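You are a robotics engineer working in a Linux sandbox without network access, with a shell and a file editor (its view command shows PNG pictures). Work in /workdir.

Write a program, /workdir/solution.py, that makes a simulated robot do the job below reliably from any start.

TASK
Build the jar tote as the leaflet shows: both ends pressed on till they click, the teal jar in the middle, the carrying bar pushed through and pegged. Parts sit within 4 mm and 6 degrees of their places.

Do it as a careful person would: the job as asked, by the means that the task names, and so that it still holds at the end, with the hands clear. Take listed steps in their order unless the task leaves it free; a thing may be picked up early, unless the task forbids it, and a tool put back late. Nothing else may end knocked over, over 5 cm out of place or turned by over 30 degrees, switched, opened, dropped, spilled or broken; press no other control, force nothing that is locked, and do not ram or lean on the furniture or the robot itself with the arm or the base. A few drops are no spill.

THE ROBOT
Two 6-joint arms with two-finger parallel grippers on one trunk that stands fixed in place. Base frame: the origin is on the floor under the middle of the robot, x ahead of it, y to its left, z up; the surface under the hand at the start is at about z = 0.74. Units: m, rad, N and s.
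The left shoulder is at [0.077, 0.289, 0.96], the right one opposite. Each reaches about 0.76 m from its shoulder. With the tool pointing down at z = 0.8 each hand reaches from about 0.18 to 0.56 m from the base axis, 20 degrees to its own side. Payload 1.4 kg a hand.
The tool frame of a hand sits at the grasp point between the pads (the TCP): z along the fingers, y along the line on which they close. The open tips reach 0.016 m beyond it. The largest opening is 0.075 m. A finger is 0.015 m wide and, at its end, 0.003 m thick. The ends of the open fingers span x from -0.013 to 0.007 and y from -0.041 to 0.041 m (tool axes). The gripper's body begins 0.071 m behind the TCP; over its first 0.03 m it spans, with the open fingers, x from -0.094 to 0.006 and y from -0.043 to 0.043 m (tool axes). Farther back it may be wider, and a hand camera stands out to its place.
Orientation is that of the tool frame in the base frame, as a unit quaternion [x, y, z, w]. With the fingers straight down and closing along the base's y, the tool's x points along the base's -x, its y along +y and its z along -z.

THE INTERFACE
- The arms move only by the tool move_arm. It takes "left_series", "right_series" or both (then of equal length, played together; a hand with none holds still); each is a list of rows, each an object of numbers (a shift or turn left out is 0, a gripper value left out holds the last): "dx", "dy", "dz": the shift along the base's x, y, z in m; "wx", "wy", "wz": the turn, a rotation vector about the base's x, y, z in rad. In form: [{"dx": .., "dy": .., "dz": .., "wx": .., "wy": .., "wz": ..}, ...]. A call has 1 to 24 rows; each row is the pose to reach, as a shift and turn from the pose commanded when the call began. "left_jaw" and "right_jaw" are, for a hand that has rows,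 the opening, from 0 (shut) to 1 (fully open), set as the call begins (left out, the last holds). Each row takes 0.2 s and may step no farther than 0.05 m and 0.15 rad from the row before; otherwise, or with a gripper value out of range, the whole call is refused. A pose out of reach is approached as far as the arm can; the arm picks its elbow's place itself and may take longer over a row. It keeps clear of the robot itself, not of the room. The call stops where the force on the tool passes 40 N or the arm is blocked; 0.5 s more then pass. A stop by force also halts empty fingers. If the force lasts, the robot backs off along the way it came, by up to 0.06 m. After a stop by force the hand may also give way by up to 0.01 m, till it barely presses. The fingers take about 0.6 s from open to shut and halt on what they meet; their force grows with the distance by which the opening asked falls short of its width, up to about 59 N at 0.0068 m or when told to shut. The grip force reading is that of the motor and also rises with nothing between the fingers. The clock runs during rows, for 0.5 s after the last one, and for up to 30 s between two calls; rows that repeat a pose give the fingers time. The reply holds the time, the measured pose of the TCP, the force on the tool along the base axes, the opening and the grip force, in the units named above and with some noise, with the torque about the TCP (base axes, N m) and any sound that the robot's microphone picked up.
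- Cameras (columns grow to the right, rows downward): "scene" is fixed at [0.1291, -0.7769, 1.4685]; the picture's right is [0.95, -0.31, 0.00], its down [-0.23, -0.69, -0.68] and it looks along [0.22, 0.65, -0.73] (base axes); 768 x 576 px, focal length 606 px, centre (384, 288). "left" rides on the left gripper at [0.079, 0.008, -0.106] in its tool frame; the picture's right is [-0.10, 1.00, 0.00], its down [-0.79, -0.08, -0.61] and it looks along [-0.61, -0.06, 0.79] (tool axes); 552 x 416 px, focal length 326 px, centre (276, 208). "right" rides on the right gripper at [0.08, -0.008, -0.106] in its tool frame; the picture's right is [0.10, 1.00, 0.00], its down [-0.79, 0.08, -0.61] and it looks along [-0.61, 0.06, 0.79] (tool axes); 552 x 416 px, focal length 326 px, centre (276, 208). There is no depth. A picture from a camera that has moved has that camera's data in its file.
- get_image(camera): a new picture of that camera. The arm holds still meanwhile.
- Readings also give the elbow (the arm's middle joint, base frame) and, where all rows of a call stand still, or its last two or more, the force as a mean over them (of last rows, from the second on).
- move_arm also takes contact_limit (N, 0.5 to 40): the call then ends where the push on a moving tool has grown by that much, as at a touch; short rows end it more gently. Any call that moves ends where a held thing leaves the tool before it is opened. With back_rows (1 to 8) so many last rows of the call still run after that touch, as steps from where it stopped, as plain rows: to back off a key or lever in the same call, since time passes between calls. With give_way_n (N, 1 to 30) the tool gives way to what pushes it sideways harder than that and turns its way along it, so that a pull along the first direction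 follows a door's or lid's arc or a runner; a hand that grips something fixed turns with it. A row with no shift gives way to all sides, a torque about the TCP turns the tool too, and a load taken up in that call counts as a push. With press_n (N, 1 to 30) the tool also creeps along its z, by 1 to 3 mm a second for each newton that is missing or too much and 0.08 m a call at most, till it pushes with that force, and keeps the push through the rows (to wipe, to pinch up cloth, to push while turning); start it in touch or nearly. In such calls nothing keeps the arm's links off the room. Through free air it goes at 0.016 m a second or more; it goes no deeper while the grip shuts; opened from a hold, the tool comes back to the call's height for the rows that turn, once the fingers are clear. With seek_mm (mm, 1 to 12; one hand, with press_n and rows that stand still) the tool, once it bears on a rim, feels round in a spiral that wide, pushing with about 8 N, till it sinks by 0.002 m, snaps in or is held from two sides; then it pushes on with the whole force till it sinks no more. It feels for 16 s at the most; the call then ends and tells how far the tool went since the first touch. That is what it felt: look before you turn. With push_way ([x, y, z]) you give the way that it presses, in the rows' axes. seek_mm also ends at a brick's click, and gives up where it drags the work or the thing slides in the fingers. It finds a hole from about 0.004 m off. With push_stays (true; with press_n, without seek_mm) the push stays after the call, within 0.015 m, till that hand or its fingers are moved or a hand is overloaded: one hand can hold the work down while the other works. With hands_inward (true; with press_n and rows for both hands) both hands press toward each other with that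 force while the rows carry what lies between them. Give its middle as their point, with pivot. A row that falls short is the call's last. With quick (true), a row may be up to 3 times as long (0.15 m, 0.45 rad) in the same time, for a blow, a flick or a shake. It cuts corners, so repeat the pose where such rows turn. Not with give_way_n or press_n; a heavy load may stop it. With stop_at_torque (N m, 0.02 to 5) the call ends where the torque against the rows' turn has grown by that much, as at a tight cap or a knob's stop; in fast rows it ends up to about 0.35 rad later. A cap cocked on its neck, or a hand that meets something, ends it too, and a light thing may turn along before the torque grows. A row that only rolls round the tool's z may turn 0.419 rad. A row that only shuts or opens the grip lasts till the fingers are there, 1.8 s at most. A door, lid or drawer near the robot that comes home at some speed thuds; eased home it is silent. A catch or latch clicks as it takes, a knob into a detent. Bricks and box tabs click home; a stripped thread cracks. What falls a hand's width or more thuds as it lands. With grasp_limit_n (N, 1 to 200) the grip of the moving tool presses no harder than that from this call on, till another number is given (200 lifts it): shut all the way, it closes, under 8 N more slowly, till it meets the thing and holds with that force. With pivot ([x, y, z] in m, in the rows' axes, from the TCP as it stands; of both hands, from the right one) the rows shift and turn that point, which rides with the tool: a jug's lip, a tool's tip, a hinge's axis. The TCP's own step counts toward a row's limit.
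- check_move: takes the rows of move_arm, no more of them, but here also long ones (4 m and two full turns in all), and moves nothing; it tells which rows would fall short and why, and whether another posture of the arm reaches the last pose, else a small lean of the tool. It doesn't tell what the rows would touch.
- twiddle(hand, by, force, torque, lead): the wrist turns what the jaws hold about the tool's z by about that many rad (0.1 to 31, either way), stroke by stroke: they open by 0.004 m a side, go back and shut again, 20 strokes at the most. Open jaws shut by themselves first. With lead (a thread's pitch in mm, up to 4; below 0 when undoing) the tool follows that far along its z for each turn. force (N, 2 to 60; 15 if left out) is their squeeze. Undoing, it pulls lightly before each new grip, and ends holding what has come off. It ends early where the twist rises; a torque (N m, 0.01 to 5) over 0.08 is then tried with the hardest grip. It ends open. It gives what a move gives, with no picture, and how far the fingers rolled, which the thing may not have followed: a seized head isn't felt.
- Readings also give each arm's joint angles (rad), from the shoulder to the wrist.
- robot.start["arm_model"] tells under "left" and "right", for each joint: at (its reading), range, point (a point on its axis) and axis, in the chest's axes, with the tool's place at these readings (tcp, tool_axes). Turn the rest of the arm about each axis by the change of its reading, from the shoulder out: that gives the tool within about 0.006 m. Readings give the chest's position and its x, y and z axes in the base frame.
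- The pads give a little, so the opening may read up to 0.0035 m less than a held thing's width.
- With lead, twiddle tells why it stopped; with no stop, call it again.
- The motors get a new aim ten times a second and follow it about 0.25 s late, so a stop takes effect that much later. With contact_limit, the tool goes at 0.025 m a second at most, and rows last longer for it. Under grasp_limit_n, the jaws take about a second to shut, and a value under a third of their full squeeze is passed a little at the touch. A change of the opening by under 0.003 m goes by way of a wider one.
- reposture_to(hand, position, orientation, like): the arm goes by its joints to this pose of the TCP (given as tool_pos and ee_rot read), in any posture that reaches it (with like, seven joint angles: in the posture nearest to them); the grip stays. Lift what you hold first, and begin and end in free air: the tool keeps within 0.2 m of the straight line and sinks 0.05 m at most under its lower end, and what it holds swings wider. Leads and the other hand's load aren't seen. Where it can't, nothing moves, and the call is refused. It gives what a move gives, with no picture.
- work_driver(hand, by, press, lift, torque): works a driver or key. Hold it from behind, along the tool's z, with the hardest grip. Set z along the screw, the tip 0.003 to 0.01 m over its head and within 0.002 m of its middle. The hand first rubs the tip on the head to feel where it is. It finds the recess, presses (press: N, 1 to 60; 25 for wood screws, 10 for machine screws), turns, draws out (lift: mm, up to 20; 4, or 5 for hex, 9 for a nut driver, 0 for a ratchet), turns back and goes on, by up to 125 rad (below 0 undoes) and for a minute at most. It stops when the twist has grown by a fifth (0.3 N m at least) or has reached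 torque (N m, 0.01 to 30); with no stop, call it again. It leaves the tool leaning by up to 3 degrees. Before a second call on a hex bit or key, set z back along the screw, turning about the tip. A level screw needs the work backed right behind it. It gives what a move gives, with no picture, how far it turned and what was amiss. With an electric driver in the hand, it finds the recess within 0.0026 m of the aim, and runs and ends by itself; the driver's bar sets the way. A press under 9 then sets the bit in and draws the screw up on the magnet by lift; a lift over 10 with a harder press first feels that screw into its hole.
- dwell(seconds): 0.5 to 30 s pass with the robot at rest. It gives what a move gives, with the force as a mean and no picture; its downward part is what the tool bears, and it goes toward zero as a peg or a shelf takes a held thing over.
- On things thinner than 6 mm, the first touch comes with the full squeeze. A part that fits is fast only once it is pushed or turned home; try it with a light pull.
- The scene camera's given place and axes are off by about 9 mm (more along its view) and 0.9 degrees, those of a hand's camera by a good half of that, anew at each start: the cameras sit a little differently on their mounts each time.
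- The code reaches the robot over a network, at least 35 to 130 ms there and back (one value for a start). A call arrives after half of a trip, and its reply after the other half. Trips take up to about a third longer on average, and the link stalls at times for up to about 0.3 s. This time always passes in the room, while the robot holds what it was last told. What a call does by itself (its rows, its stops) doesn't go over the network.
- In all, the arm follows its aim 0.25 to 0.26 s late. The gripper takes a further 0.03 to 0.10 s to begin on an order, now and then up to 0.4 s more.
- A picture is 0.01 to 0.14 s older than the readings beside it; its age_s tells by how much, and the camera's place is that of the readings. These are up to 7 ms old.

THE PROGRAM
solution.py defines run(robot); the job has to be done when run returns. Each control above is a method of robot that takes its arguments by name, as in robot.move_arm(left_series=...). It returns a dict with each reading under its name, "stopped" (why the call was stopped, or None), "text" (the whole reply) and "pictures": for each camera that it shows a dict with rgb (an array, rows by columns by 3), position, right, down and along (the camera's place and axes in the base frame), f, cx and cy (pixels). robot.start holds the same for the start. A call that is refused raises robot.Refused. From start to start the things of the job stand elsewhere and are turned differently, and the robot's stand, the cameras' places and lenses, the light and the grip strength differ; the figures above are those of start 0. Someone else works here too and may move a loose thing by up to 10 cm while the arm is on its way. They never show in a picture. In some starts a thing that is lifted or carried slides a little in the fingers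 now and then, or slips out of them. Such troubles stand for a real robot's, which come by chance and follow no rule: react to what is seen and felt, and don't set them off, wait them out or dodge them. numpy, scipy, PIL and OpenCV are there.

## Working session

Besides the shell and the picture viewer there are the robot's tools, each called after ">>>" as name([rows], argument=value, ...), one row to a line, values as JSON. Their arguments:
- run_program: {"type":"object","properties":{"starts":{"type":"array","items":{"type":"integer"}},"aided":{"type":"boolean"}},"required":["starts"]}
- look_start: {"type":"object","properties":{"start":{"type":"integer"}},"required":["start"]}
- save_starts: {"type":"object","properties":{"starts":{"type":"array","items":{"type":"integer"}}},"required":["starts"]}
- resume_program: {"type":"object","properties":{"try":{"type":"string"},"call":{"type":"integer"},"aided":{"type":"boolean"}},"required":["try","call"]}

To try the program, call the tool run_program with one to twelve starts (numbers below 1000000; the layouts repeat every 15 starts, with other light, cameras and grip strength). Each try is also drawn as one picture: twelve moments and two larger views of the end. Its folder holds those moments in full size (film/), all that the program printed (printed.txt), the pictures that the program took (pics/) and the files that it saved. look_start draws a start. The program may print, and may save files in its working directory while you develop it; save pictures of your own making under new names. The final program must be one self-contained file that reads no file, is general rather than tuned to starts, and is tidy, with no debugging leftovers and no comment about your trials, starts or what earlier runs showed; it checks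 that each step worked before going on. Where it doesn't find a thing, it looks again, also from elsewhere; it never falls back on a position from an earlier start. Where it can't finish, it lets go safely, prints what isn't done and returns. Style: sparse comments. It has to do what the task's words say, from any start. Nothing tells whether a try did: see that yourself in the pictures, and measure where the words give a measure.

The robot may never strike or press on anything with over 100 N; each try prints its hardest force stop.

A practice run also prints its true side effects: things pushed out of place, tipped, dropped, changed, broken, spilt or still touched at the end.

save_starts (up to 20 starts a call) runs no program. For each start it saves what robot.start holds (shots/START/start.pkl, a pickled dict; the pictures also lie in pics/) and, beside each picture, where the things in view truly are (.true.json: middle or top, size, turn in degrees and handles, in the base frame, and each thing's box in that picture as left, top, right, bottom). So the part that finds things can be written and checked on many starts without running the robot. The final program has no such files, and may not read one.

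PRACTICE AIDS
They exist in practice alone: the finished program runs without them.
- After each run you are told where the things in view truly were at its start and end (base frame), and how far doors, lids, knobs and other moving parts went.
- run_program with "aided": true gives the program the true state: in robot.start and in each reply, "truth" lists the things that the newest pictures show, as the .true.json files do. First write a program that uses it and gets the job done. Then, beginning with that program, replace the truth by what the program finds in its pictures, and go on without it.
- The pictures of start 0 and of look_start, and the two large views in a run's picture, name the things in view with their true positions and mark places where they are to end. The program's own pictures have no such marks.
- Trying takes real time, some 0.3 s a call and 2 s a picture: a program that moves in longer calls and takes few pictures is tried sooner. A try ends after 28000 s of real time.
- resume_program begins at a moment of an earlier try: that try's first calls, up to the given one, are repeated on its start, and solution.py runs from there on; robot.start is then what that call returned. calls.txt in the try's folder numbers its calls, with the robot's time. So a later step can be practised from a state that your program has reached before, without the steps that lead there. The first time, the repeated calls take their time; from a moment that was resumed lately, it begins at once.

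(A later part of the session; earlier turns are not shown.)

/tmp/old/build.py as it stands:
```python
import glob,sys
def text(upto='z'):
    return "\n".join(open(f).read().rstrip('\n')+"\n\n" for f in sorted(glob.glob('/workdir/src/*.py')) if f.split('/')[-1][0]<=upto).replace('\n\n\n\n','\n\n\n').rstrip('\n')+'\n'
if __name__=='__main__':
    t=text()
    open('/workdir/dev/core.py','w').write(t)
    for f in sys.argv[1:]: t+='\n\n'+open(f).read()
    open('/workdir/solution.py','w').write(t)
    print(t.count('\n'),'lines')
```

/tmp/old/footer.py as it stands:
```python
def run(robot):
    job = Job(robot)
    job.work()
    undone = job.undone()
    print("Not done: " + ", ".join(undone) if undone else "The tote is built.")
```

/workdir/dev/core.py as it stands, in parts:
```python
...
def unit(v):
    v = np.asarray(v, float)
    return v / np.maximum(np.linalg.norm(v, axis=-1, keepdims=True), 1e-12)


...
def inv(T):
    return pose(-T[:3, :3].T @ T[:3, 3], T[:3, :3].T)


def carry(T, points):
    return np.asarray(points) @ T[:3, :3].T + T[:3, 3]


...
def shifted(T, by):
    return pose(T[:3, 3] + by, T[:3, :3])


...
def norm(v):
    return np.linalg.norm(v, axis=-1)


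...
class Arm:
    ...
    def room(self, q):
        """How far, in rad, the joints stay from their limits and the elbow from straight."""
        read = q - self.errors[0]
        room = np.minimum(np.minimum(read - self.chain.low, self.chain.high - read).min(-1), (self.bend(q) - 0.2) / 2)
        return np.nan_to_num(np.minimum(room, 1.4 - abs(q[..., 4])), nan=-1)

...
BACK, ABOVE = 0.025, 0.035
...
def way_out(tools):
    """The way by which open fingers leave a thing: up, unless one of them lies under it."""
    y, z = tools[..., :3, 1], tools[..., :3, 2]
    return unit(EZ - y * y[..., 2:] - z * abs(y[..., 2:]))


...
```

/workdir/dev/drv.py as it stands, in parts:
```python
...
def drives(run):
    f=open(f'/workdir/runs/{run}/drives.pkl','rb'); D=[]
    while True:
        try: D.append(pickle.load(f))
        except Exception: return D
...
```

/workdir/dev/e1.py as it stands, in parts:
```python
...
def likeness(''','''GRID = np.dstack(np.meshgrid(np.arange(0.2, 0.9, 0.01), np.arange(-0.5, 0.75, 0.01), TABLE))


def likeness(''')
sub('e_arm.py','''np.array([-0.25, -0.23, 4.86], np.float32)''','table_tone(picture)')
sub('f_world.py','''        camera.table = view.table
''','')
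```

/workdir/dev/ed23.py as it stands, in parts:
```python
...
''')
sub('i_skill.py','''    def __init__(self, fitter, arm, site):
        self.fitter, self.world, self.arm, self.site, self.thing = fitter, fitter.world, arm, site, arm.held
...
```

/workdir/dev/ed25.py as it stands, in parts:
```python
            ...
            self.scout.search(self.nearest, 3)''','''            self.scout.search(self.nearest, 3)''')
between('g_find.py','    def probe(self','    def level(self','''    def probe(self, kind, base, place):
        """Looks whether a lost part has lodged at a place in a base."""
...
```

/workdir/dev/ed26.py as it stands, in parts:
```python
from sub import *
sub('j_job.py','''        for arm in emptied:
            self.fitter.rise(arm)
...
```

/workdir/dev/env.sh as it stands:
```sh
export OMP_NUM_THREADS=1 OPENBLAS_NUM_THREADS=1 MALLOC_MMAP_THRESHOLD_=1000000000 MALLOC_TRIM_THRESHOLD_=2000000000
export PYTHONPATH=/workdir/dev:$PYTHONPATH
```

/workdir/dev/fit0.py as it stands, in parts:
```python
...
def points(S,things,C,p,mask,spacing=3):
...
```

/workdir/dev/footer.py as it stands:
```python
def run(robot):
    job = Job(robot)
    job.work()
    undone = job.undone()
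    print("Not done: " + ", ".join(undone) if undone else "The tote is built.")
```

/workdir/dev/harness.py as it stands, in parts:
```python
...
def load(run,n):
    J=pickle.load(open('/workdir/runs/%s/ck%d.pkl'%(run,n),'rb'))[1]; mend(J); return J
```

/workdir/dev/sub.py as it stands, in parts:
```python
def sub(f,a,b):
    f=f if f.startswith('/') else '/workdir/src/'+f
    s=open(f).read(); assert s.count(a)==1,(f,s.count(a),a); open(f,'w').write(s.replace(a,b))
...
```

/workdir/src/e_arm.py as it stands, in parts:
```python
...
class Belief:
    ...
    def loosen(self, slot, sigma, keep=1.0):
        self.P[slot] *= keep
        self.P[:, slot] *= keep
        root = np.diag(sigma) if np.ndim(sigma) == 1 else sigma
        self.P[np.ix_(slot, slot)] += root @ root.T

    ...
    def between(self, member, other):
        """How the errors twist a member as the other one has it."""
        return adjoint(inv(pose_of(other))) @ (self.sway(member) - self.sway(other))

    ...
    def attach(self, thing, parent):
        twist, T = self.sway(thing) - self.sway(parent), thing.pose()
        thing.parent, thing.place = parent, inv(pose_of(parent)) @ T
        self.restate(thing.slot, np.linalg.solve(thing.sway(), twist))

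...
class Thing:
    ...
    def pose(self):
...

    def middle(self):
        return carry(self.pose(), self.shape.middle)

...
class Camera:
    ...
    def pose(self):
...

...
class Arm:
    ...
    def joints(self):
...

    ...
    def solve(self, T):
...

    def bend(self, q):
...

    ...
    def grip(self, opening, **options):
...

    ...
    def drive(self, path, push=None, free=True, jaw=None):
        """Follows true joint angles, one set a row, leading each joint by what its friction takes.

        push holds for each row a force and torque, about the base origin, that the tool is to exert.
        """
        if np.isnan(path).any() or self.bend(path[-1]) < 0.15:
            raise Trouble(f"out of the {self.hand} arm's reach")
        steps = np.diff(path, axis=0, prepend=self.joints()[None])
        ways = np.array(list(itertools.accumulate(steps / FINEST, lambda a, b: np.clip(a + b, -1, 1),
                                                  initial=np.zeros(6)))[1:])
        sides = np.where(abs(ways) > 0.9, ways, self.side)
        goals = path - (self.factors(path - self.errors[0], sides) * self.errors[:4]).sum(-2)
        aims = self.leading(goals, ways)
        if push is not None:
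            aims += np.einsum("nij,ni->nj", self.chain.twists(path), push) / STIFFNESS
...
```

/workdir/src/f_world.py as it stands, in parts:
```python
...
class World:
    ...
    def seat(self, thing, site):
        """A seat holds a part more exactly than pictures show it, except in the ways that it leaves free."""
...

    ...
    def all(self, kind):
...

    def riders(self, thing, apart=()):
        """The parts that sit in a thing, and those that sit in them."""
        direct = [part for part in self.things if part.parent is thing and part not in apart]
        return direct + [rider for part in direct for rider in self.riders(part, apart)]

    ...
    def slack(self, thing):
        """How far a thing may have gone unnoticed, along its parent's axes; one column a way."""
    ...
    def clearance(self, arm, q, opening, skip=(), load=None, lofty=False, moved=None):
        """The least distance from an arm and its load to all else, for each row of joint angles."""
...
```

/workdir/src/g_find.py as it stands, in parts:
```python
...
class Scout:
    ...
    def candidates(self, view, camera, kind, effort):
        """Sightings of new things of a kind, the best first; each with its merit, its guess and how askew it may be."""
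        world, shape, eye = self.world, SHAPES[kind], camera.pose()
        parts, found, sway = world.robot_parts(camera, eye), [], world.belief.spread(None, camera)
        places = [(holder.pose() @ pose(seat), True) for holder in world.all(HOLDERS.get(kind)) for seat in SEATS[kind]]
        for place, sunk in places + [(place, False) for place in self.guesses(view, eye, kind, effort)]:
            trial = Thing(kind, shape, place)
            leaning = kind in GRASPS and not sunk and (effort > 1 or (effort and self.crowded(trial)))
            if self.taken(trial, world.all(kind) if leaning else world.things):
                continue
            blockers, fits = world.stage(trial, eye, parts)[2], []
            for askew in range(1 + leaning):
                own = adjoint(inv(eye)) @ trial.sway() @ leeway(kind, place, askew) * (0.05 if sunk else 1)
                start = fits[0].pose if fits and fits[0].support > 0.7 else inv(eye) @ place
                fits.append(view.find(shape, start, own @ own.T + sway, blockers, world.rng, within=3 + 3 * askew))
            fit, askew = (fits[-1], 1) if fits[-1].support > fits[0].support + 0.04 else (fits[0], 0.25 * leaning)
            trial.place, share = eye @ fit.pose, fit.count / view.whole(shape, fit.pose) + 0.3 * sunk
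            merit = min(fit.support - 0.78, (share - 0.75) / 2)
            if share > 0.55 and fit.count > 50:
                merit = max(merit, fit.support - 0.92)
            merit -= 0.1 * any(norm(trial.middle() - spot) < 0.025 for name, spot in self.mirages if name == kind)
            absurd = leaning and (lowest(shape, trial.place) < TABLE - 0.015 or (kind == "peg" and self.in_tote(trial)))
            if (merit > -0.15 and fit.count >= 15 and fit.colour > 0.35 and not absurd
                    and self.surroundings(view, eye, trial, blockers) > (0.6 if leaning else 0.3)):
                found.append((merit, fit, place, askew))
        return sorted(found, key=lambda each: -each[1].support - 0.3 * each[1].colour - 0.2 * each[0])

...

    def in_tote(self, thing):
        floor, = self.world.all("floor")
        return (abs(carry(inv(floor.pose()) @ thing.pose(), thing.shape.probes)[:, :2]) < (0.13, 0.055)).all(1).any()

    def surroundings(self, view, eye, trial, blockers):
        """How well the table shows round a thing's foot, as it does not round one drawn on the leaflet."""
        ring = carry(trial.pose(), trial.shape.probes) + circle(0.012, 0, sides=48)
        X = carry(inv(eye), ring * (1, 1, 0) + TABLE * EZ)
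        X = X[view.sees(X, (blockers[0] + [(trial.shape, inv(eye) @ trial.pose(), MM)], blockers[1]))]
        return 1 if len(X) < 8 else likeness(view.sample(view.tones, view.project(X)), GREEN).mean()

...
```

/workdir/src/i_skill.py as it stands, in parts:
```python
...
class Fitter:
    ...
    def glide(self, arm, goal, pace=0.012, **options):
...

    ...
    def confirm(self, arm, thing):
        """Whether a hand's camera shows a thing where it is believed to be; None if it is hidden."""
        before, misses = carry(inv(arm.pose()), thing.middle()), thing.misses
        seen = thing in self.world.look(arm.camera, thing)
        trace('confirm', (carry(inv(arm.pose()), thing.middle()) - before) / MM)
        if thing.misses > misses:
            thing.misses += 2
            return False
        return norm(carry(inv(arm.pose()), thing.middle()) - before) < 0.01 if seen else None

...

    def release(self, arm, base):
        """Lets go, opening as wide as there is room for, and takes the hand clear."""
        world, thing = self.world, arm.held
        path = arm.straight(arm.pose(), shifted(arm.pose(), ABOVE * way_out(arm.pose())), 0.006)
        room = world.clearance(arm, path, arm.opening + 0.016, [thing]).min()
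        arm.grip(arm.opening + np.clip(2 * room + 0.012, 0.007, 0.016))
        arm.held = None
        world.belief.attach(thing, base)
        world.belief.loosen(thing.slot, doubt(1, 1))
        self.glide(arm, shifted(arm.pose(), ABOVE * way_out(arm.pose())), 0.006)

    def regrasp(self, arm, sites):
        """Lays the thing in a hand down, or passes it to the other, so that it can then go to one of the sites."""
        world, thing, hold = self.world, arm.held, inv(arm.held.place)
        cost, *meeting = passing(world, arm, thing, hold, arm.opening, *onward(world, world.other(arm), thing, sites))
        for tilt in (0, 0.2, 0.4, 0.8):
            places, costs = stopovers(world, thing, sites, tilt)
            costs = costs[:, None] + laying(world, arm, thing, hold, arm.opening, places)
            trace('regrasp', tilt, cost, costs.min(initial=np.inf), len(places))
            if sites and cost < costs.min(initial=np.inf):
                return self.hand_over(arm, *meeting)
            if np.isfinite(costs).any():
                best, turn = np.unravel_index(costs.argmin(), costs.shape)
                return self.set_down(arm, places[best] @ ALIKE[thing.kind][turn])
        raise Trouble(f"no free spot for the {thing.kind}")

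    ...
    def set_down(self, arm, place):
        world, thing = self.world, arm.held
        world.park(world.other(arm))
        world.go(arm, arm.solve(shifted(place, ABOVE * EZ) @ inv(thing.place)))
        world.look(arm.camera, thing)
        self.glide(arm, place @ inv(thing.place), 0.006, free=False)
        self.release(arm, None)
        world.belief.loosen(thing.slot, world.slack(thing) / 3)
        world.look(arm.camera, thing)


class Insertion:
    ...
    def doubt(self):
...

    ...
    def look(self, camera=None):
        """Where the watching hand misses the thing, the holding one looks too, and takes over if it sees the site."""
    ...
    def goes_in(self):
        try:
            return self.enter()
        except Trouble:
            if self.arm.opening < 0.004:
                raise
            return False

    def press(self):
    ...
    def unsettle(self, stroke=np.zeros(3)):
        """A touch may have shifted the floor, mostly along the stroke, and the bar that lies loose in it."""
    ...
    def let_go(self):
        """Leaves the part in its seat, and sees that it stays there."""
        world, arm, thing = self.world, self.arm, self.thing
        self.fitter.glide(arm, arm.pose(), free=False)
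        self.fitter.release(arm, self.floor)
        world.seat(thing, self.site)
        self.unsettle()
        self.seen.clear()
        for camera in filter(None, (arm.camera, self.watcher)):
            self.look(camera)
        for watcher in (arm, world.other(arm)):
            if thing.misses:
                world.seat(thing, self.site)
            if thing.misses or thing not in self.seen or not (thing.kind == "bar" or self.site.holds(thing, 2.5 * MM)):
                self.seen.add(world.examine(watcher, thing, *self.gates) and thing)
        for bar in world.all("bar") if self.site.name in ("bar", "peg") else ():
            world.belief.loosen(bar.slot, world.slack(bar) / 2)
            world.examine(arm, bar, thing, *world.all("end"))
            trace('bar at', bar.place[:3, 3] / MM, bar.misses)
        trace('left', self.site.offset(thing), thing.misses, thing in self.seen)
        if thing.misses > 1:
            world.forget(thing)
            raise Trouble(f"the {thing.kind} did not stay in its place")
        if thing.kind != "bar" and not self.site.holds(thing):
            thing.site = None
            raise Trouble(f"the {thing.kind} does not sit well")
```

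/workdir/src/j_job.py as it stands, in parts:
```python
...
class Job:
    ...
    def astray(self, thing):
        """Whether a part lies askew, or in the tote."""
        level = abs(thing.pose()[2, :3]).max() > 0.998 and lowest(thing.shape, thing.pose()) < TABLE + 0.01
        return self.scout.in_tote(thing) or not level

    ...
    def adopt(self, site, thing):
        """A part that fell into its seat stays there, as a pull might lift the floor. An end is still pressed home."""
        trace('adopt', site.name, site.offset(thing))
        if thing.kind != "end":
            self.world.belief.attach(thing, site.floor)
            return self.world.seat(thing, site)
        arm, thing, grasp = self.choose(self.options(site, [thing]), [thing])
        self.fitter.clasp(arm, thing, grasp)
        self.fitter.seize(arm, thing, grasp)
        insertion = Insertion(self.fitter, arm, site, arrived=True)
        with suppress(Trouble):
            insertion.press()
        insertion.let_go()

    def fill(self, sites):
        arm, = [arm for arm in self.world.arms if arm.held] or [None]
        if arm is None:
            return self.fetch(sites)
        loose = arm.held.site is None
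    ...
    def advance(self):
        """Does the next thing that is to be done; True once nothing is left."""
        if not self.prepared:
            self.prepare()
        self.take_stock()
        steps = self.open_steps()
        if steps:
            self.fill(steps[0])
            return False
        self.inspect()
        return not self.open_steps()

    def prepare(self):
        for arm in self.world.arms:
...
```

View /workdir/runs/051_start301/film.png

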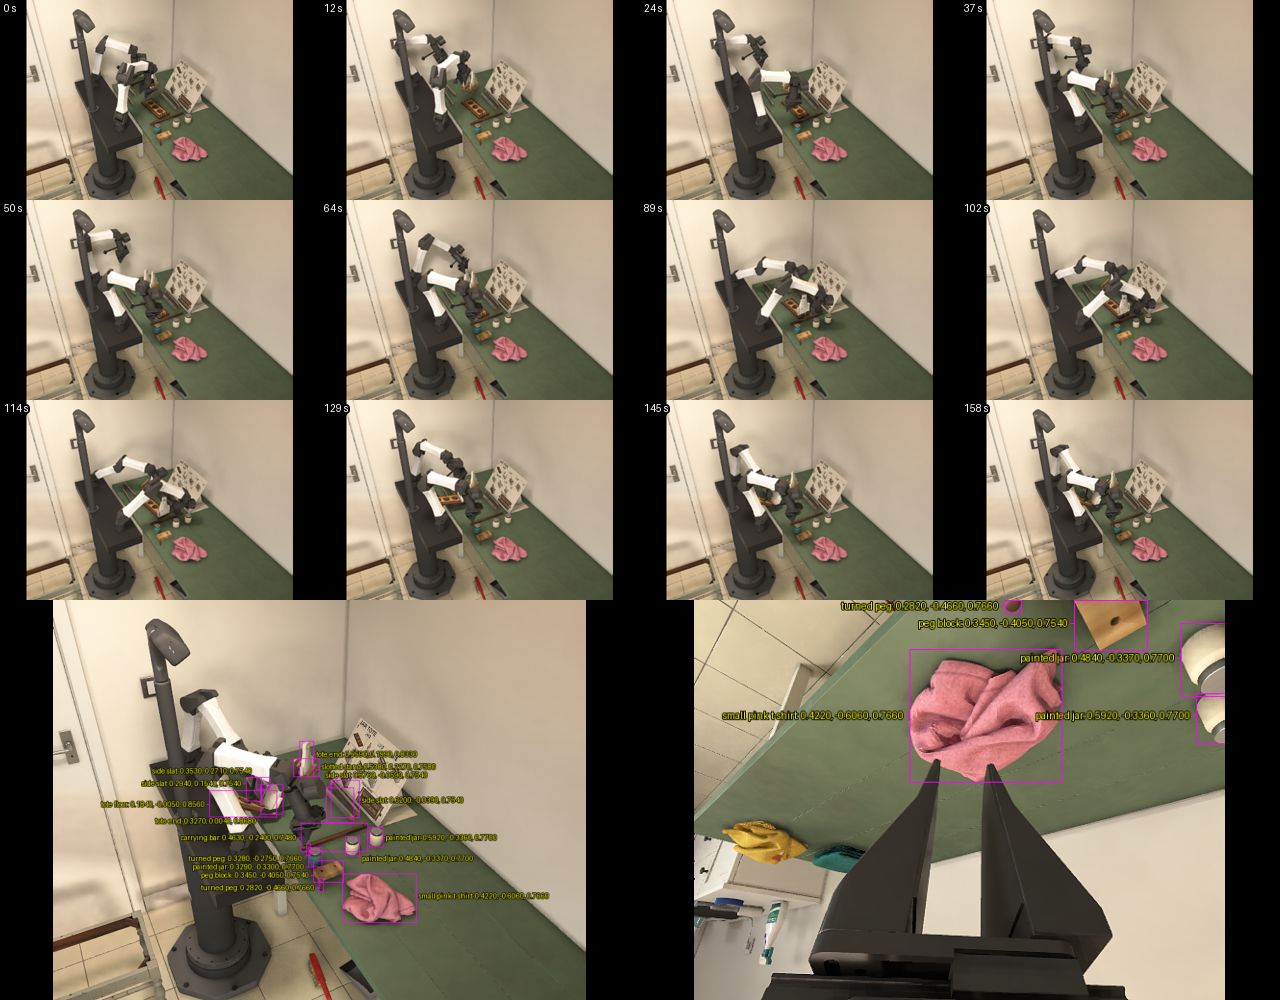

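```bash
cd /workdir/dev; . ./env.sh; cat > t_dr.py <<'EOF'
import sys
from harness import *
run,a,b,ck=sys.argv[1],int(sys.argv[2]),int(sys.argv[3]),int(sys.argv[4])
J=load(run,ck); w=J.world
f=open('/workdir/runs/%s/drives.pkl'%run,'rb')
np.set_printoptions(precision=3)
print(w.arms[0].chain.low,w.arms[0].chain.high)
while True:
    try: d=pickle.load(f)
    except EOFError: break
    if a<=d['n']<=b:
        arm=w.arms[d['h']=='right']
        print(d['n'],d['h'],len(d['path']),'q0',d['q0'],'goal',d['path'][-1],'\n    aim',d['aim'],'read',d['read'],'F',np.round(d['F'],1),'room %.3f'%arm.room(d['path']).min(),'trail',d['trail'][:,0])
for arm in w.arms: print(arm.hand,arm.read,arm.aim,arm.adrift, arm.reply.get('text','')[:900])
EOF
python t_dr.py 051_start301 55 71 63; python - <<'EOF'
from harness import *
np.set_printoptions(precision=3)
for n in (64,65,66,67,70):
    a=load('051_start301',n).world.arms[0]; print(n,a.read,a.reply['left_force'],[l[:330] for l in a.reply['text'].split('\n') if 'reach' in l])
EOF
python t_dr.py 050_start293 670 726 726 | cut -c1-330 | head -24; cat ../src/b_chain.py
```

```text
[-3.019 -1.536 -1.536 -3.107 -1.536 -2.059] [ 2.583  2.059  1.484 -0.035  1.536  2.059]
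55 left 3 q0 [-0.801  1.061 -0.878 -0.864 -0.444 -0.459] goal [-0.801  1.074 -0.896 -0.863 -0.448 -0.459] 
    aim [-0.802  1.116 -0.872 -0.774 -0.417 -0.427] read [-0.803  1.064 -0.922 -0.836 -0.435 -0.43 ] F [-3.8  3.4  5.7] room 0.117 trail [ 0.001 -0.01  -0.001 -0.018 -0.007 -0.   ]
56 left 1 q0 [-0.801  1.088 -0.914 -0.84  -0.443 -0.462] goal [-0.801  1.088 -0.914 -0.84  -0.443 -0.462] 
    aim [-0.802  1.054 -0.923 -0.854 -0.442 -0.431] read [-0.803  1.061 -0.921 -0.842 -0.438 -0.428] F [-8.1  7.6 -4.9] room 0.108 trail [ 0.001 -0.01  -0.001 -0.018 -0.007 -0.   ]
58 right 28 q0 [-0.242  0.834 -0.276 -0.265  0.655 -1.913] goal [-0.8  -0.35  0.45 -0.5   0.   -0.  ] 
    aim [-0.803 -0.374  0.469 -0.524 -0.022 -0.049] read [-0.799 -0.367  0.46  -0.517 -0.017 -0.056] F [ 1.2 -0.9  2.5] room 0.109 trail [-0.001 -0.003  0.001 -0.002  0.001 -0.002]
60 left 32 q0 [-0.801  1.084 -0.914 -0.846 -0.446 -0.46 ] goal [-1.033  0.265  0.265 -0.92   0.692  0.992] 
    aim [-1.041  0.246  0.262 -0.933  0.704  1.028] read [-1.012  0.216  0.231 -0.938  0.801  0.95 ] F [7.4 2.6 6.2] room 0.109 trail [ 0.001 -0.01  -0.001 -0.018 -0.007 -0.   ]
left [-1.135  0.28   0.568 -1.569  1.184  0.88 ] [-1.135  0.28   0.568 -1.569  1.184  0.88 ] 3 time: 142.1
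left_tool_pos: [0.3527, 0.006, 0.9249]
left_ee_rot: [-0.097, 0.795, 0.031, 0.598]
left_force: [16.1, 2.5, 6.0]
left_wrist_torque: [0.58, 0.23, -1.01]
left_grip_width: 0.0449
left_grasp_force: 52.9
left_joint angles: [1.134, 0.281, 0.0, 2.138, 0.003, 2.756, 0.883]
left_elbow: [0.099, 0.2147, 1.2128]
left hand out of reach, approached as far as the arm can: row 19 (row 19: the arm would meet the robot's body; short by 0.003 m and 0.017 rad)
right_tool_pos: [0.2217, -0.4682, 1.0057]
right_ee_rot: [0.408, 0.889, -0.084, 0.192]
right_force: [1.1, 0.0, 0.4]
right_wrist_torque: [0.03, -0.02, -0.03]
right_grip_width: 0.02
right_grasp_force: 0.1
right_joint angles: [-0.801, -0.368, 0.0, 2.033, 1.052, 1.59, 0.054]
right_elbow: [0.0071, -0.2456, 1.2034]
left joints allow a turn about the tool's z of: [3.142, -1.047]
chest position: [-0.0, -0.0001, 0.9598]
chest axes: [[1.0, 0.0, 0.0], [
right [-0.799 -0.367  0.46  -0.517 -0.017 -0.056] [-0.803 -0.374  0.469 -0.524 -0.022 -0.049] 0 time: 124.3
left_tool_pos: [0.4532, -0.1839, 0.9115]
left_ee_rot: [0.59, 0.705, -0.263, 0.292]
left_force: [-4.3, 4.9, -3.0]
left_wrist_torque: [-0.31, -0.07, 0.05]
left_grip_width: 0.0433
left_grasp_force: 52.3
left_joint angles: [0.801, 1.065, 0.0, 0.641, 0.735, 1.133, -0.428]
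left_elbow: [0.2347, 0.1187, 1.0899]
right_tool_pos: [0.2227, -0.4678, 1.006]
right_ee_rot: [0.407, 0.889, -0.084, 0.193]
right_force: [1.2, -0.9, 2.5]
right_wrist_torque: [-0.01, 0.02, -0.01]
right_grip_width: 0.02
right_grasp_force: 0.0
right_joint angles: [-0.798, -0.365, 0.0, 2.032, 1.052, 1.588, 0.058]
right_elbow: [0.0076, -0.2459, 1.2087]
right joints allow a turn about the tool's z of: [2.094, -2.269]
chest position: [-0.0, -0.0001, 0.9598]
chest axes: [[1.0, 0.0, 0.0], [0.0, 1.0, 0.0], [0.0, 0.0, 1.0]]
64 [-1.136  0.282  0.564 -1.561  1.187  0.887] [15.1, 2.1, 5.8] ["left hand out of reach, approached as far as the arm can: row 2 (row 2: the arm would meet the robot's body; short by 0.005 m and 0.035 rad)"]
65 [-1.136  0.28   0.567 -1.568  1.185  0.882] [16.0, 1.1, 7.1] ["left hand out of reach, approached as far as the arm can: row 1 (row 1: the arm would meet the robot's body; short by 0.004 m and 0.017 rad)"]
66 [-1.137  0.281  0.567 -1.567  1.185  0.884] [15.7, 2.2, 6.9] ["left hand out of reach, approached as far as the arm can: row 1 (row 1: the arm would meet the robot's body; short by 0.005 m and 0.017 rad)"]
67 [-1.137  0.284  0.568 -1.573  1.185  0.881] [16.3, 2.5, 6.9] ["left hand out of reach, approached as far as the arm can: row 1 (row 1: the arm would meet the robot's body; short by 0.005 m and 0.017 rad)"]
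[-3.019 -1.536 -1.536 -3.107 -1.536 -2.059] [ 2.583  2.059  1.484 -0.035  1.536  2.059]
671 right 32 q0 [ 0.582  0.416  0.058 -1.077  0.958  1.73 ] goal [ 1.131  0.793 -0.426 -0.939 -0.523  0.559] 
    aim [ 1.12   0.795 -0.436 -0.933 -0.497  0.564] read [ 1.127  0.779 -0.416 -0.934 -0.505  0.559] F [-2.6 -4.2  0. ] room 0.351 trail [-0.002 -0.002 -0.002 -0.     0.001  0.002]
702 left 574 q0 [ 0.06   0.457 -0.03  -0.059 -1.511 -1.925] goal [ 0.101  0.73  -0.162  1.164 -1.501  2.981] 
    aim [ 0.077  0.441 -0.065 -0.035 -1.519 -1.93 ] read [ 0.074  0.43  -0.068 -0.041 -1.524 -1.931] F [-1.2 -0.1 -1.1] room -1.217 trail [-0.001 -0.001 -0.003 -0.003 -0.002  0.005]
724 left 430 q0 [ 0.074  0.44  -0.049 -0.06  -1.544 -1.913] goal [ 0.1    0.724 -0.171  1.182 -1.502  2.979] 
    aim [ 0.085  0.555 -0.119  0.548 -1.493  0.59 ] read [ 0.062  0.374 -0.055 -0.119 -1.527 -1.784] F [1.9 0.9 0. ] room -1.235 trail [-0.001 -0.001 -0.003 -0.003 -0.002  0.005]
726 left 10 q0 [ 0.063  0.351  0.015 -0.112 -1.547 -1.953] goal [ 0.061  0.32   0.004 -0.162 -1.547 -1.861] 
    aim [ 0.049  0.305 -0.03  -0.15  -1.534 -1.875] read [ 0.052  0.338 -0.06  -0.048 -1.526 -1.995] F [-0.7  0.4 -1.4] room -0.147 trail [-0.002  0.007 -0.005 -0.001 -0.001 -0.003]
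left [ 0.052  0.338 -0.06  -0.048 -1.526 -1.995] [ 0.049  0.305 -0.03  -0.15  -1.534 -1.875] 3 time: 1605.0
left_tool_pos: [0.4175, 0.154, 1.0775]
left_ee_rot: [0.548, 0.47, -0.428, 0.543]
left_force: [-0.7, 0.4, -1.4]
left_wrist_torque: [0.03, -0.11, 0.01]
left_grip_width: 0.0127
left_grasp_force: 55.8
left_joint angles: [-0.052, 0.34, 0.0, 1.506, 1.534, 0.045, -2.004]
left_elbow: [0.1683, 0.3061, 1.2092]
right_tool_pos: [0.3847, 0.1431, 0.9192]
right_ee_rot: [-0.647, 0.671, -0.153, 0.328]
right_force: [0.2, 0.5, 0.2]
right_wrist_torque: [0.02, -0.03, -0.02]
right_grip_width: 0.0199
right_grasp_force: 0.1
# ---------------------------------------------------------------- kinematics

JOINTS = [0, 1, 3, 4, 5, 6]
HOME = np.array([0, 0, 1, 1, 1, 0]) * np.pi / 2
AXES = np.array([EZ, EY, EY, EY, EX, EZ])


def swing(axis, point, angles):
    k = skew(axis)
    angles = np.asarray(angles)[..., None, None]
    T = np.zeros(angles.shape[:-2] + (4, 4))
    T[..., :3, :3] = np.eye(3) + np.sin(angles) * k + (1 - np.cos(angles)) * (k @ k)
    T[..., :3, 3] = point - T[..., :3, :3] @ point
    T[..., 3, 3] = 1
    return T


class Chain:
    """One arm's joints, counted from the posture with the upper arm up and the tool down."""

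    def __init__(self, start, hand):
        model = start["arm_model"][hand]
        chest = pose(start["chest position"], np.transpose(start["chest axes"]))
        at = np.array(model["at"])[JOINTS]
        self.first = chest @ pose(model["tcp"], Rotation.from_matrix(np.transpose(model["tool_axes"])).as_matrix())
        moved, points, sense = np.eye(4), [], []
        for i, j in enumerate(JOINTS):
            axis, point = chest[:3, :3] @ unit(model["axis"][j]), carry(chest, model["point"][j])
            points.append(carry(moved, point))
            sense.append(np.sign(moved[:3, :3] @ axis @ AXES[i]))
            moved = moved @ swing(axis, point, HOME[i] - at[i])
        self.points = np.array(points)
        self.points[:, 1] = points[0][1]
        self.points[4:] = (points[5][0], points[0][1], points[4][2])
        self.home = pose((moved @ self.first)[:3, 3], np.diag([-1.0, 1.0, -1.0]))
        self.wrist = carry(inv(self.home), self.points[4])
        ends = (np.array(model["range"])[JOINTS].T - HOME) * sense
        self.low, self.high = ends.min(0), ends.max(0)

    def links(self, q):
        frames = [swing(AXES[0], self.points[0], q[..., 0])]
        for i in range(1, 6):
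            frames.append(frames[-1] @ swing(AXES[i], self.points[i], q[..., i]))
        return np.stack(frames, -3)

    def tool(self, q):
        return self.links(q)[..., 5, :, :] @ self.home

    def twists(self, q):
        """Each joint's motion as shift and turn about the base origin, one column a joint."""
        frames = self.links(q)
        axes = np.einsum("...jab,jb->...ja", frames[..., :3, :3], AXES)
        points = np.einsum("...jab,jb->...ja", frames[..., :3, :3], self.points) + frames[..., :3, 3]
        return np.concatenate([np.cross(points, axes), axes], -1).swapaxes(-1, -2)

    def weight(self, q, load=0.0):
        """Gravity torque on each joint."""
        frames, twists, p = self.links(q), self.twists(q), self.points
        lumps = [(1, 1.2, (p[1] + p[2]) / 2), (2, 1.0, (p[2] + p[3]) / 2), (3, 0.45, p[4] + 0.04 * EX),
                 (4, 0.4, p[4] - 0.035 * EZ), (5, 0.6, p[4] - 0.076 * EZ), (5, load, self.home[:3, 3])]
        torque = np.zeros(q.shape)
        for link, mass, point in lumps:
            at = frames[..., link, :3, :3] @ point + frames[..., link, :3, 3]
            rise = twists[..., 2, :] + twists[..., 3, :] * at[..., 1:2] - twists[..., 4, :] * at[..., :1]
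            torque[..., :link + 1] -= 9.81 * mass * rise[..., :link + 1]
        return torque

    def solve(self, T):
        """Joint angles for tool poses, NaN where the arm is too short."""
        planar = (self.points - self.points[0]) @ np.array([1, 0, 1j])
        upper, fore, hand = np.diff(planar[1:5])
        wrist = T[..., :3, :3] @ self.wrist + T[..., :3, 3] - self.points[0]
        turn = np.arctan2(wrist[..., 1], wrist[..., 0])
        R = swing(EZ, np.zeros(3), -turn)[..., :3, :3] @ T[..., :3, :3] @ self.home[:3, :3].T
        pitch = np.arctan2(R[..., 0, 2], R[..., 2, 2])
        span = norm(wrist[..., :2]) + 1j * wrist[..., 2] - planar[1] - hand * np.exp(-1j * pitch)
        cosine = (abs(span) ** 2 - abs(upper) ** 2 - abs(fore) ** 2) / (2 * abs(upper * fore))
        bend = np.arccos(np.clip(cosine, -1, 1))
        elbow = bend + np.angle(fore / upper)
        shoulder = np.angle((upper + fore * np.exp(-1j * elbow)) / span)
        q = np.stack([turn, shoulder, elbow, wrap(pitch - shoulder - elbow), -np.arcsin(np.clip(R[..., 1, 2], -1, 1)),
                      np.arctan2(R[..., 1, 0], R[..., 1, 1])], -1)
        return np.where((abs(cosine) < 1)[..., None], q, np.nan)
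Traceback (most recent call last):
  File "<stdin>", line 4, in <module>
  File "/workdir/dev/harness.py", line 97, in load
    J=pickle.load(open('/workdir/runs/%s/ck%d.pkl'%(run,n),'rb'))[1]; mend(J); return J
                  ~~~~^^^^^^^^^^^^^^^^^^^^^^^^^^^^^^^^^^^^^^^^^^
FileNotFoundError: [Errno 2] No such file or directory: '/workdir/runs/051_start301/ck70.pkl'
```

```bash
cd /workdir; sed -n '/DROP/,$p' runs/051_start289/live.txt | grep -v "\] holes\|\] watch\|checkpoint" | cut -c1-200 | head -52; echo; sed -n '/DROP/,$p' runs/051_start293/live.txt | grep -v "\] holes\|\] watch\|checkpoint\|\] look\|near\|wide" | cut -c1-160 | head -40
```

```text
[217 t429 c56] DROP jar 34 34 [0.42 0.06 0.86]
[218 t431 c56]    after [0.41 0.07 0.9 ] [([0.51, -0.255, 0.77], 0), ([0.327, -0.214, 0.77], 0), ([0.422, 0.068, 0.785], 9)]
[219 t434 c56]    after [0.42 0.07 0.9 ] [([0.51, -0.255, 0.77], 0), ([0.327, -0.214, 0.77], 0), ([0.422, 0.068, 0.785], 9)]
[219 t434 c56] TROUBLE dev drop
[219 t434 c56] lost jar [0.42 0.06 0.86]
[220 t438 c56]    after [0.42 0.07 0.98] [([0.51, -0.255, 0.77], 0), ([0.327, -0.214, 0.77], 0), ([0.422, 0.068, 0.785], 9)]
[221 t444 c56]    after [ 0.31 -0.44  1.02] [([0.51, -0.255, 0.77], 0), ([0.327, -0.214, 0.77], 0), ([0.422, 0.068, 0.785], 9)]
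[225 t454 c58]    wide jar 0.66 112 -> 0.77 113 [-1.7  1.6 -3.6  2.4 -0.8 -2.7]
[225 t454 c58] look left flo+*0.91/0.6/579 bar+0.75/0.5/86 jar+*0.77/0.9/113
[228 t461 c59] look left flo+*0.88/0.6/554 jar+*0.96/0.9/149
[228 t461 c59] verified jar 2 0 0.5384 [0.42 0.06 0.79] [-0.13 -0.01  0.99]
[228 t461 c64] plan jar inf left [ 0.  0. 56.] [0.94 0.   0.34] tip 0
[231 t474 c65] look left flo+*0.87/0.7/1163 bar+0.80/0.6/53 jar+*0.90/0.8/101
[233 t480 c67] look left flo+*0.93/0.7/707 bar+0.88/0.4/80 jar+*0.96/0.8/77
[233 t480 c67] verified jar 2 0 0.3509 [0.42 0.06 0.78] [-0.14 -0.    0.99]
[233 t480 c67] TROUBLE no hand can take the jar
[233 t480 c72] plan jar inf left [ 0.  0. 56.] [0.94 0.   0.34] tip 0
[236 t494 c73] look left flo+*0.91/0.6/648 bar+0.84/0.6/62 jar+*0.92/1.0/118
[239 t502 c74] look left flo+*0.95/0.5/577 bar+0.91/0.5/122 jar+*0.90/0.7/111
[239 t502 c74] verified jar 2 0 0.2943 [0.42 0.06 0.78] [-0.14 -0.    0.99]
[239 t502 c74] TROUBLE no hand can take the jar
[239 t502 c80] plan jar 8.277 left [ 0.  0. 56.] [-0.17  0.   -0.98] tip 0
[241 t511 c80] look left flo+0.88/0.6/755 bar+0.91/0.5/85 jar?*
[241 t511 c80] confirm [ 0.88 -0.52  0.76]
[243 t514 c80] look left flo+0.83/0.9/679 bar+0.86/0.6/40 jar?*
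[243 t514 c80] confirm [ 0.02 -0.01  0.14]
[244 t516 c80] TROUBLE the jar is not where it was
[244 t516 c80] lost jar [0.42 0.06 0.78]
[247 t523 c82] look left flo+*0.93/0.6/746 bar+0.94/0.5/138 jar+*0.97/0.7/115
[250 t531 c83] look left flo+*0.89/0.6/979 bar+0.87/0.5/86 jar+*0.91/0.8/125
[250 t531 c83] verified jar 2 0 0.5048 [0.42 0.06 0.79] [-0.15  0.    0.99]
[250 t531 c84] plan jar 6.322 left [ 0.  0. 56.] [ 0.  0. -1.] tip 0
[253 t538 c84] look left flo+0.84/0.9/629 bar+0.91/0.4/106 jar?*
[253 t538 c84] confirm [ 0.14 -0.11  0.27]
[255 t540 c84] look left flo+0.86/0.8/761 bar+0.90/0.5/81 jar?*
[255 t540 c84] confirm [-0.02  0.23  0.31]
[256 t543 c84] TROUBLE the jar is not where it was
[256 t543 c84] lost jar [0.42 0.06 0.79]
[259 t552 c86] look left flo+*0.87/0.6/778 bar+0.77/0.5/91 jar+*0.91/0.8/96
[261 t558 c87] look left flo+*0.92/0.6/667 bar+0.88/0.4/109 jar+*1.01/1.0/97
[261 t558 c87] verified jar 2 0 0.4433 [0.42 0.06 0.78] [-0.14 -0.    0.99]
[261 t558 c88] plan jar 7.552 left [ 0.  0. 56.] [ 0.  0. -1.] tip 0
[264 t567 c88] look left flo+0.88/0.9/567 bar+0.91/0.3/111 jar?*
[264 t567 c88] confirm [ 0.31 -0.26  0.33]
[266 t570 c89] look left flo+0.85/0.7/778 bar+0.90/0.3/91 jar?*
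[266 t570 c89] confirm [ 0.15 -0.33  0.42]
[267 t572 c89] TROUBLE the jar is not where it was
[267 t572 c89] lost jar [0.42 0.06 0.78]
[270 t580 c90] look left flo+*0.87/0.6/961 jar+*0.70/0.4/104
[273 t587 c92] look left flo+*0.94/0.5/778 bar+0.92/0.4/116 jar+*0.83/0.3/124
[273 t587 c92] verified jar 2 0 0.436 [0.42 0.06 0.78] [-0.12  0.01  0.99]
[273 t587 c100] plan jar 10.05 left [ 0.  0. 56.] [ 0.  0. -1.] tip 0

[412 t828 c83] DROP peg 27 27 [0.43 0.06 0.95]
[413 t830 c83]    >>  thud 
[413 t830 c83]    after [0.43 0.07 0.98] [([0.262, -0.386, 0.766], 0), ([0.326, 0.062, 0.747], 90)]
[414 t833 c83]    after [0.43 0.07 0.98] [([0.262, -0.386, 0.766], 0), ([0.326, 0.062, 0.747], 90)]
[414 t833 c83] TROUBLE dev drop
[414 t833 c83] lost peg [0.43 0.06 0.95]
[415 t838 c83]    after [0.43 0.07 1.05] [([0.262, -0.386, 0.766], 0), ([0.326, 0.062, 0.747], 90)]
[416 t844 c83]    after [0.44 0.13 0.93] [([0.262, -0.386, 0.766], 0), ([0.326, 0.062, 0.747], 90)]
[417 t844 c84] verified peg 0 1 1.762 [0.43 0.06 0.91] [ 0. -0.  1.]
[420 t852 c85] verified peg 0 1 1.791 [0.43 0.06 0.92] [ 0. -0.  1.]
[423 t859 c86] found peg [0.33 0.06 0.75] [-1.  0.  0.] 0.90 0.73 36 merit 0.12 0
[426 t866 c87] verified peg 1 0 0.2503 [0.33 0.06 0.75] [-1. -0. -0.]
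[426 t866 c87] plan peg 2.145 right [ 0.  0. 45.] [ 0.64  0.   -0.77] tip 0
[431 t880 c87] confirm [ 0.7   0.91 -0.36]
[433 t883 c88] confirm [ 0.94  1.26 -0.39]
[434 t886 c88] at grasp [-1.2  0.2 -0.4  0.   0.   0.2]
[435 t888 c88] width 0.0124
[441 t905 c88]    hover [[2.3, -0.4, -0.4]] tilt [ 0.2  0.  -0.2] sd 0.60  F [ 0.   0.4 -0.5]
[446 t916 c89]    view [[-0.0, -2.0, -0.0]] tilt [ 0.1  0.1 -0.2] sd 0.29  F [3.7 2.3 0.8]
[446 t916 c89]    high [[-0.0, -2.0, -0.0]] tilt [ 0.1  0.1 -0.2] sd 0.29  F [3.7 2.3 0.8]
[452 t926 c90]    seen [[1.7, -1.5, 1.2]] tilt [-0.1 -0.2  0. ] sd 0.58  F [3.7 2.5 0.5]
[455 t929 c90]    seen [[-0.1, -1.5, 2.3]] tilt [-0.3 -0.1  0. ] sd 0.60  F [2.8 2.5 1.7]
[458 t933 c91]    seen [[0.2, 1.2, -0.4]] tilt [0.1 0.4 0.2] sd 0.60  F [5.9 2.7 2. ]
[460 t941 c91]    in [[0.6, 3.3, -0.6]] tilt [0.2 0.1 0.4] sd 0.81  F [-3.9 -2.8 -1.6]
[461 t941 c91]    seen [[0.9, 2.2, 0.1]] tilt [-0.3  0.   0.3] sd 0.87  F [-3.9 -2.8 -1.6]
[462 t944 c91]    in [[1.2, 0.4, 3.3]] tilt [-0.1 -0.1  0.1] sd 0.91  F [1.4 0.1 1.6]
[463 t944 c91]    seen [[0.8, -0.1, 3.6]] tilt [ 0.4 -0.2 -0.1] sd 0.84  F [1.4 0.1 1.6]
[464 t947 c91]    in [[0.7, -0.2, 0.7]] tilt [-0.3 -0.2  0.1] sd 1.01  F [2.3 2.5 0.1]
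[465 t947 c91]    seen [[-0.4, 0.2, 1.1]] tilt [-0.3 -0.2  0.2] sd 0.87  F [2.3 2.5 0.1]
[474 t965 c93] bar at [  2.01   0.45 157.13] 0
[474 t965 c93] left [ 1.7  0.5  0.2  0.2  0.2 -0. ] 0 True
[474 t965 c98] plan peg inf left [ 0.  0. 45.] [0.77 0.   0.64] tip 0
[479 t986 c100] verified peg 1 0 0.2558 [0.33 0.06 0.75] [-1. -0. -0.]
[479 t986 c100] TROUBLE no hand can take the peg
[479 t986 c105] plan peg inf left [ 0.  0. 45.] [0.77 0.   0.64] tip 0
[483 t1002 c106] verified peg 1 0 0.2611 [0.33 0.06 0.75] [-1.  0.  0.]
[483 t1002 c106] TROUBLE no hand can take the peg
[483 t1002 c112] plan peg inf left [ 0.  0. 45.] [0.77 0.   0.64] tip 0
[486 t1016 c114] verified peg 1 0 0.2537 [0.33 0.06 0.75] [-1.  0.  0.]
[486 t1016 c114] TROUBLE no hand can take the peg
```

```bash
cd /workdir/dev; . ./env.sh; cat > ed27.py <<'EOF'
from sub import *
between('i_skill.py','    def release(self','    def regrasp(self','''    def way_off(self, arm):
        """The shift by which open fingers leave a thing; a stretched arm also draws them in."""
        T = arm.pose()
        inward = unit((arm.chain.points[0] - T[:3, 3]) * (1, 1, 0))
        inward -= T[:3, 1] * (T[:3, 1] @ inward)
        shifts = [share * (ABOVE * way_out(T) + back * inward) for share in (1, 0.5, 0) for back in (0, 0.015, 0.03)]
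        return shifts[np.minimum(arm.room(arm.solve(np.array([shifted(T, shift) for shift in shifts]))), 0).argmax()]

    def release(self, arm, base):
        """Lets go, opening as wide as there is room for on the way off."""
        world, thing = self.world, arm.held
        path = arm.solve(np.array([shifted(arm.pose(), shift) for shift in np.linspace(0, self.way_off(arm), 8)]))
        room = world.clearance(arm, np.nan_to_num(path), arm.opening + 0.016, [thing]).min()
        arm.grip(arm.opening + np.clip(2 * room + 0.012, 0.007, 0.016))
        arm.held = None
        world.belief.attach(thing, base)
        world.belief.loosen(thing.slot, doubt(1, 1))

    def leave(self, arm):
        self.glide(arm, shifted(arm.pose(), self.way_off(arm)), 0.006)

''')
sub('i_skill.py','''        self.release(arm, None)
        world.belief.loosen(thing.slot, world.slack(thing) / 3)
''','''        self.release(arm, None)
        world.belief.loosen(thing.slot, world.slack(thing) / 3)
        self.leave(arm)
''')
sub('i_skill.py','''        self.fitter.glide(arm, arm.pose(), free=False)
        self.fitter.release(arm, self.floor)
        world.seat(thing, self.site)
        self.unsettle()
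''','''        with suppress(Trouble):
            self.fitter.glide(arm, arm.pose(), free=False)
        self.fitter.release(arm, self.floor)
        with suppress(Trouble):
            self.fitter.leave(arm)
        world.seat(thing, self.site)
        self.unsettle()
''')
sub('i_skill.py','''            if self.arm.opening < 0.004:
                raise
            return False
''','''            if self.arm.opening < 0.004:
                raise
            return self.site.kind == "end" and "snap" in self.arm.heard
''')
sub('e_arm.py','''        if np.isnan(path).any() or self.bend(path[-1]) < 0.15:
''','''        if self.room(path).min() < min(self.room(self.joints()), 0) - 0.15 or self.bend(path[-1]) < 0.15:
''')
sub('i_skill.py','''        seen = thing in self.world.look(arm.camera, thing)
''','''        seen = self.world.look(arm.camera, thing)
''')
sub('i_skill.py','''            return False
        return norm(carry(inv(arm.pose()), thing.middle()) - before) < 0.01 if seen else None
''','''            return False
        # The tote stands in for a part that lies hidden in it.
        marks = {thing, *self.world.all("floor")} if thing.parent is None and self.world.in_tote(thing) else {thing}
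        return None if marks.isdisjoint(seen) else norm(carry(inv(arm.pose()), thing.middle()) - before) < 0.01
''')
between('g_find.py','    def in_tote(self','    def surroundings','')
sub('g_find.py','self.in_tote(trial)','world.in_tote(trial)')
sub('j_job.py','self.scout.in_tote(thing)','self.world.in_tote(thing)')
sub('f_world.py','''    def riders(self, thing, apart=()):''','''    def in_tote(self, thing):
        floor, = self.all("floor")
        return (abs(carry(inv(floor.pose()) @ thing.pose(), thing.shape.probes)[:, :2]) < (0.13, 0.055)).all(1).any()

    def riders(self, thing, apart=()):''')
EOF
python ed27.py && python build.py; grep -n "release(\|in_tote" ../src/*.py; python - <<'EOF'
from harness import *
J=load('051_start301',56); a=J.world.arms[0]; print(J.fitter.way_off(a)*1000, a.room(np.full((3,6),np.nan)), a.room(a.joints()))
J=load('051_start301',35); a=J.world.arms[0]; print(J.fitter.way_off(a)*1000)
import glob
worst=[]
for f in glob.glob('/workdir/runs/0[45]*/drives.pkl'):
    fh=open(f,'rb')
    while True:
        try: d=pickle.load(fh)
        except Exception: break
        arm=J.world.arms[d['h']=='right']; off=d['q0']-d['r0']
        e=arm.errors[0].copy(); arm.errors[0]=off
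        worst.append((round(float(arm.room(d['path']).min()-min(arm.room(d['q0']),0)),3),f.split('/')[-2],d['n'])); arm.errors[0]=e
print(len(worst),sorted(worst)[:12])
EOF
```

```text
2767 lines
../src/f_world.py:94:    def in_tote(self, thing):
../src/g_find.py:104:            absurd = leaning and (lowest(shape, trial.place) < TABLE - 0.015 or (kind == "peg" and world.in_tote(trial)))
../src/i_skill.py:32:        marks = {thing, *self.world.all("floor")} if thing.parent is None and self.world.in_tote(thing) else {thing}
../src/i_skill.py:93:    def release(self, arm, base):
../src/i_skill.py:141:        self.release(arm, None)
../src/i_skill.py:345:        self.fitter.release(arm, self.floor)
../src/j_job.py:76:        return self.world.in_tote(thing) or not level
[-1.67 12.82 34.97] [-1. -1. -1.] 0.10849370784850712
[ 0.15  0.51 35.  ]
10644 [(-1.098, '050_start293', 702), (-1.092, '050_start293', 724), (-0.359, '050_start293', 659), (-0.066, '050_start293', 652), (-0.006, '050_start293', 653), (-0.0, '050_start293', 726), (0.0, '050_start293', 731), (0.002, '040_start250', 189), (0.004, '051_start301', 40), (0.006, '051_start301', 45), (0.012, '043_start264', 193), (0.017, '043_start263', 394)]
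```

```bash
cd /workdir/dev; . ./env.sh; python build.py; cat > plan.json <<'EOF'
{"301": ["end", 1, 1], "286": ["end", 1, 1], "289": ["jar", 0, 1], "281": ["jar", 1, 1], "280": ["teal jar", 0, 1], "279": ["jar", 0, 1], "278": ["slat", 1, 1], "277": ["slat", 3, 1], "276": ["end", 0, 1], "275": ["end", 1, 1]}
EOF
```

```text
2767 lines
```

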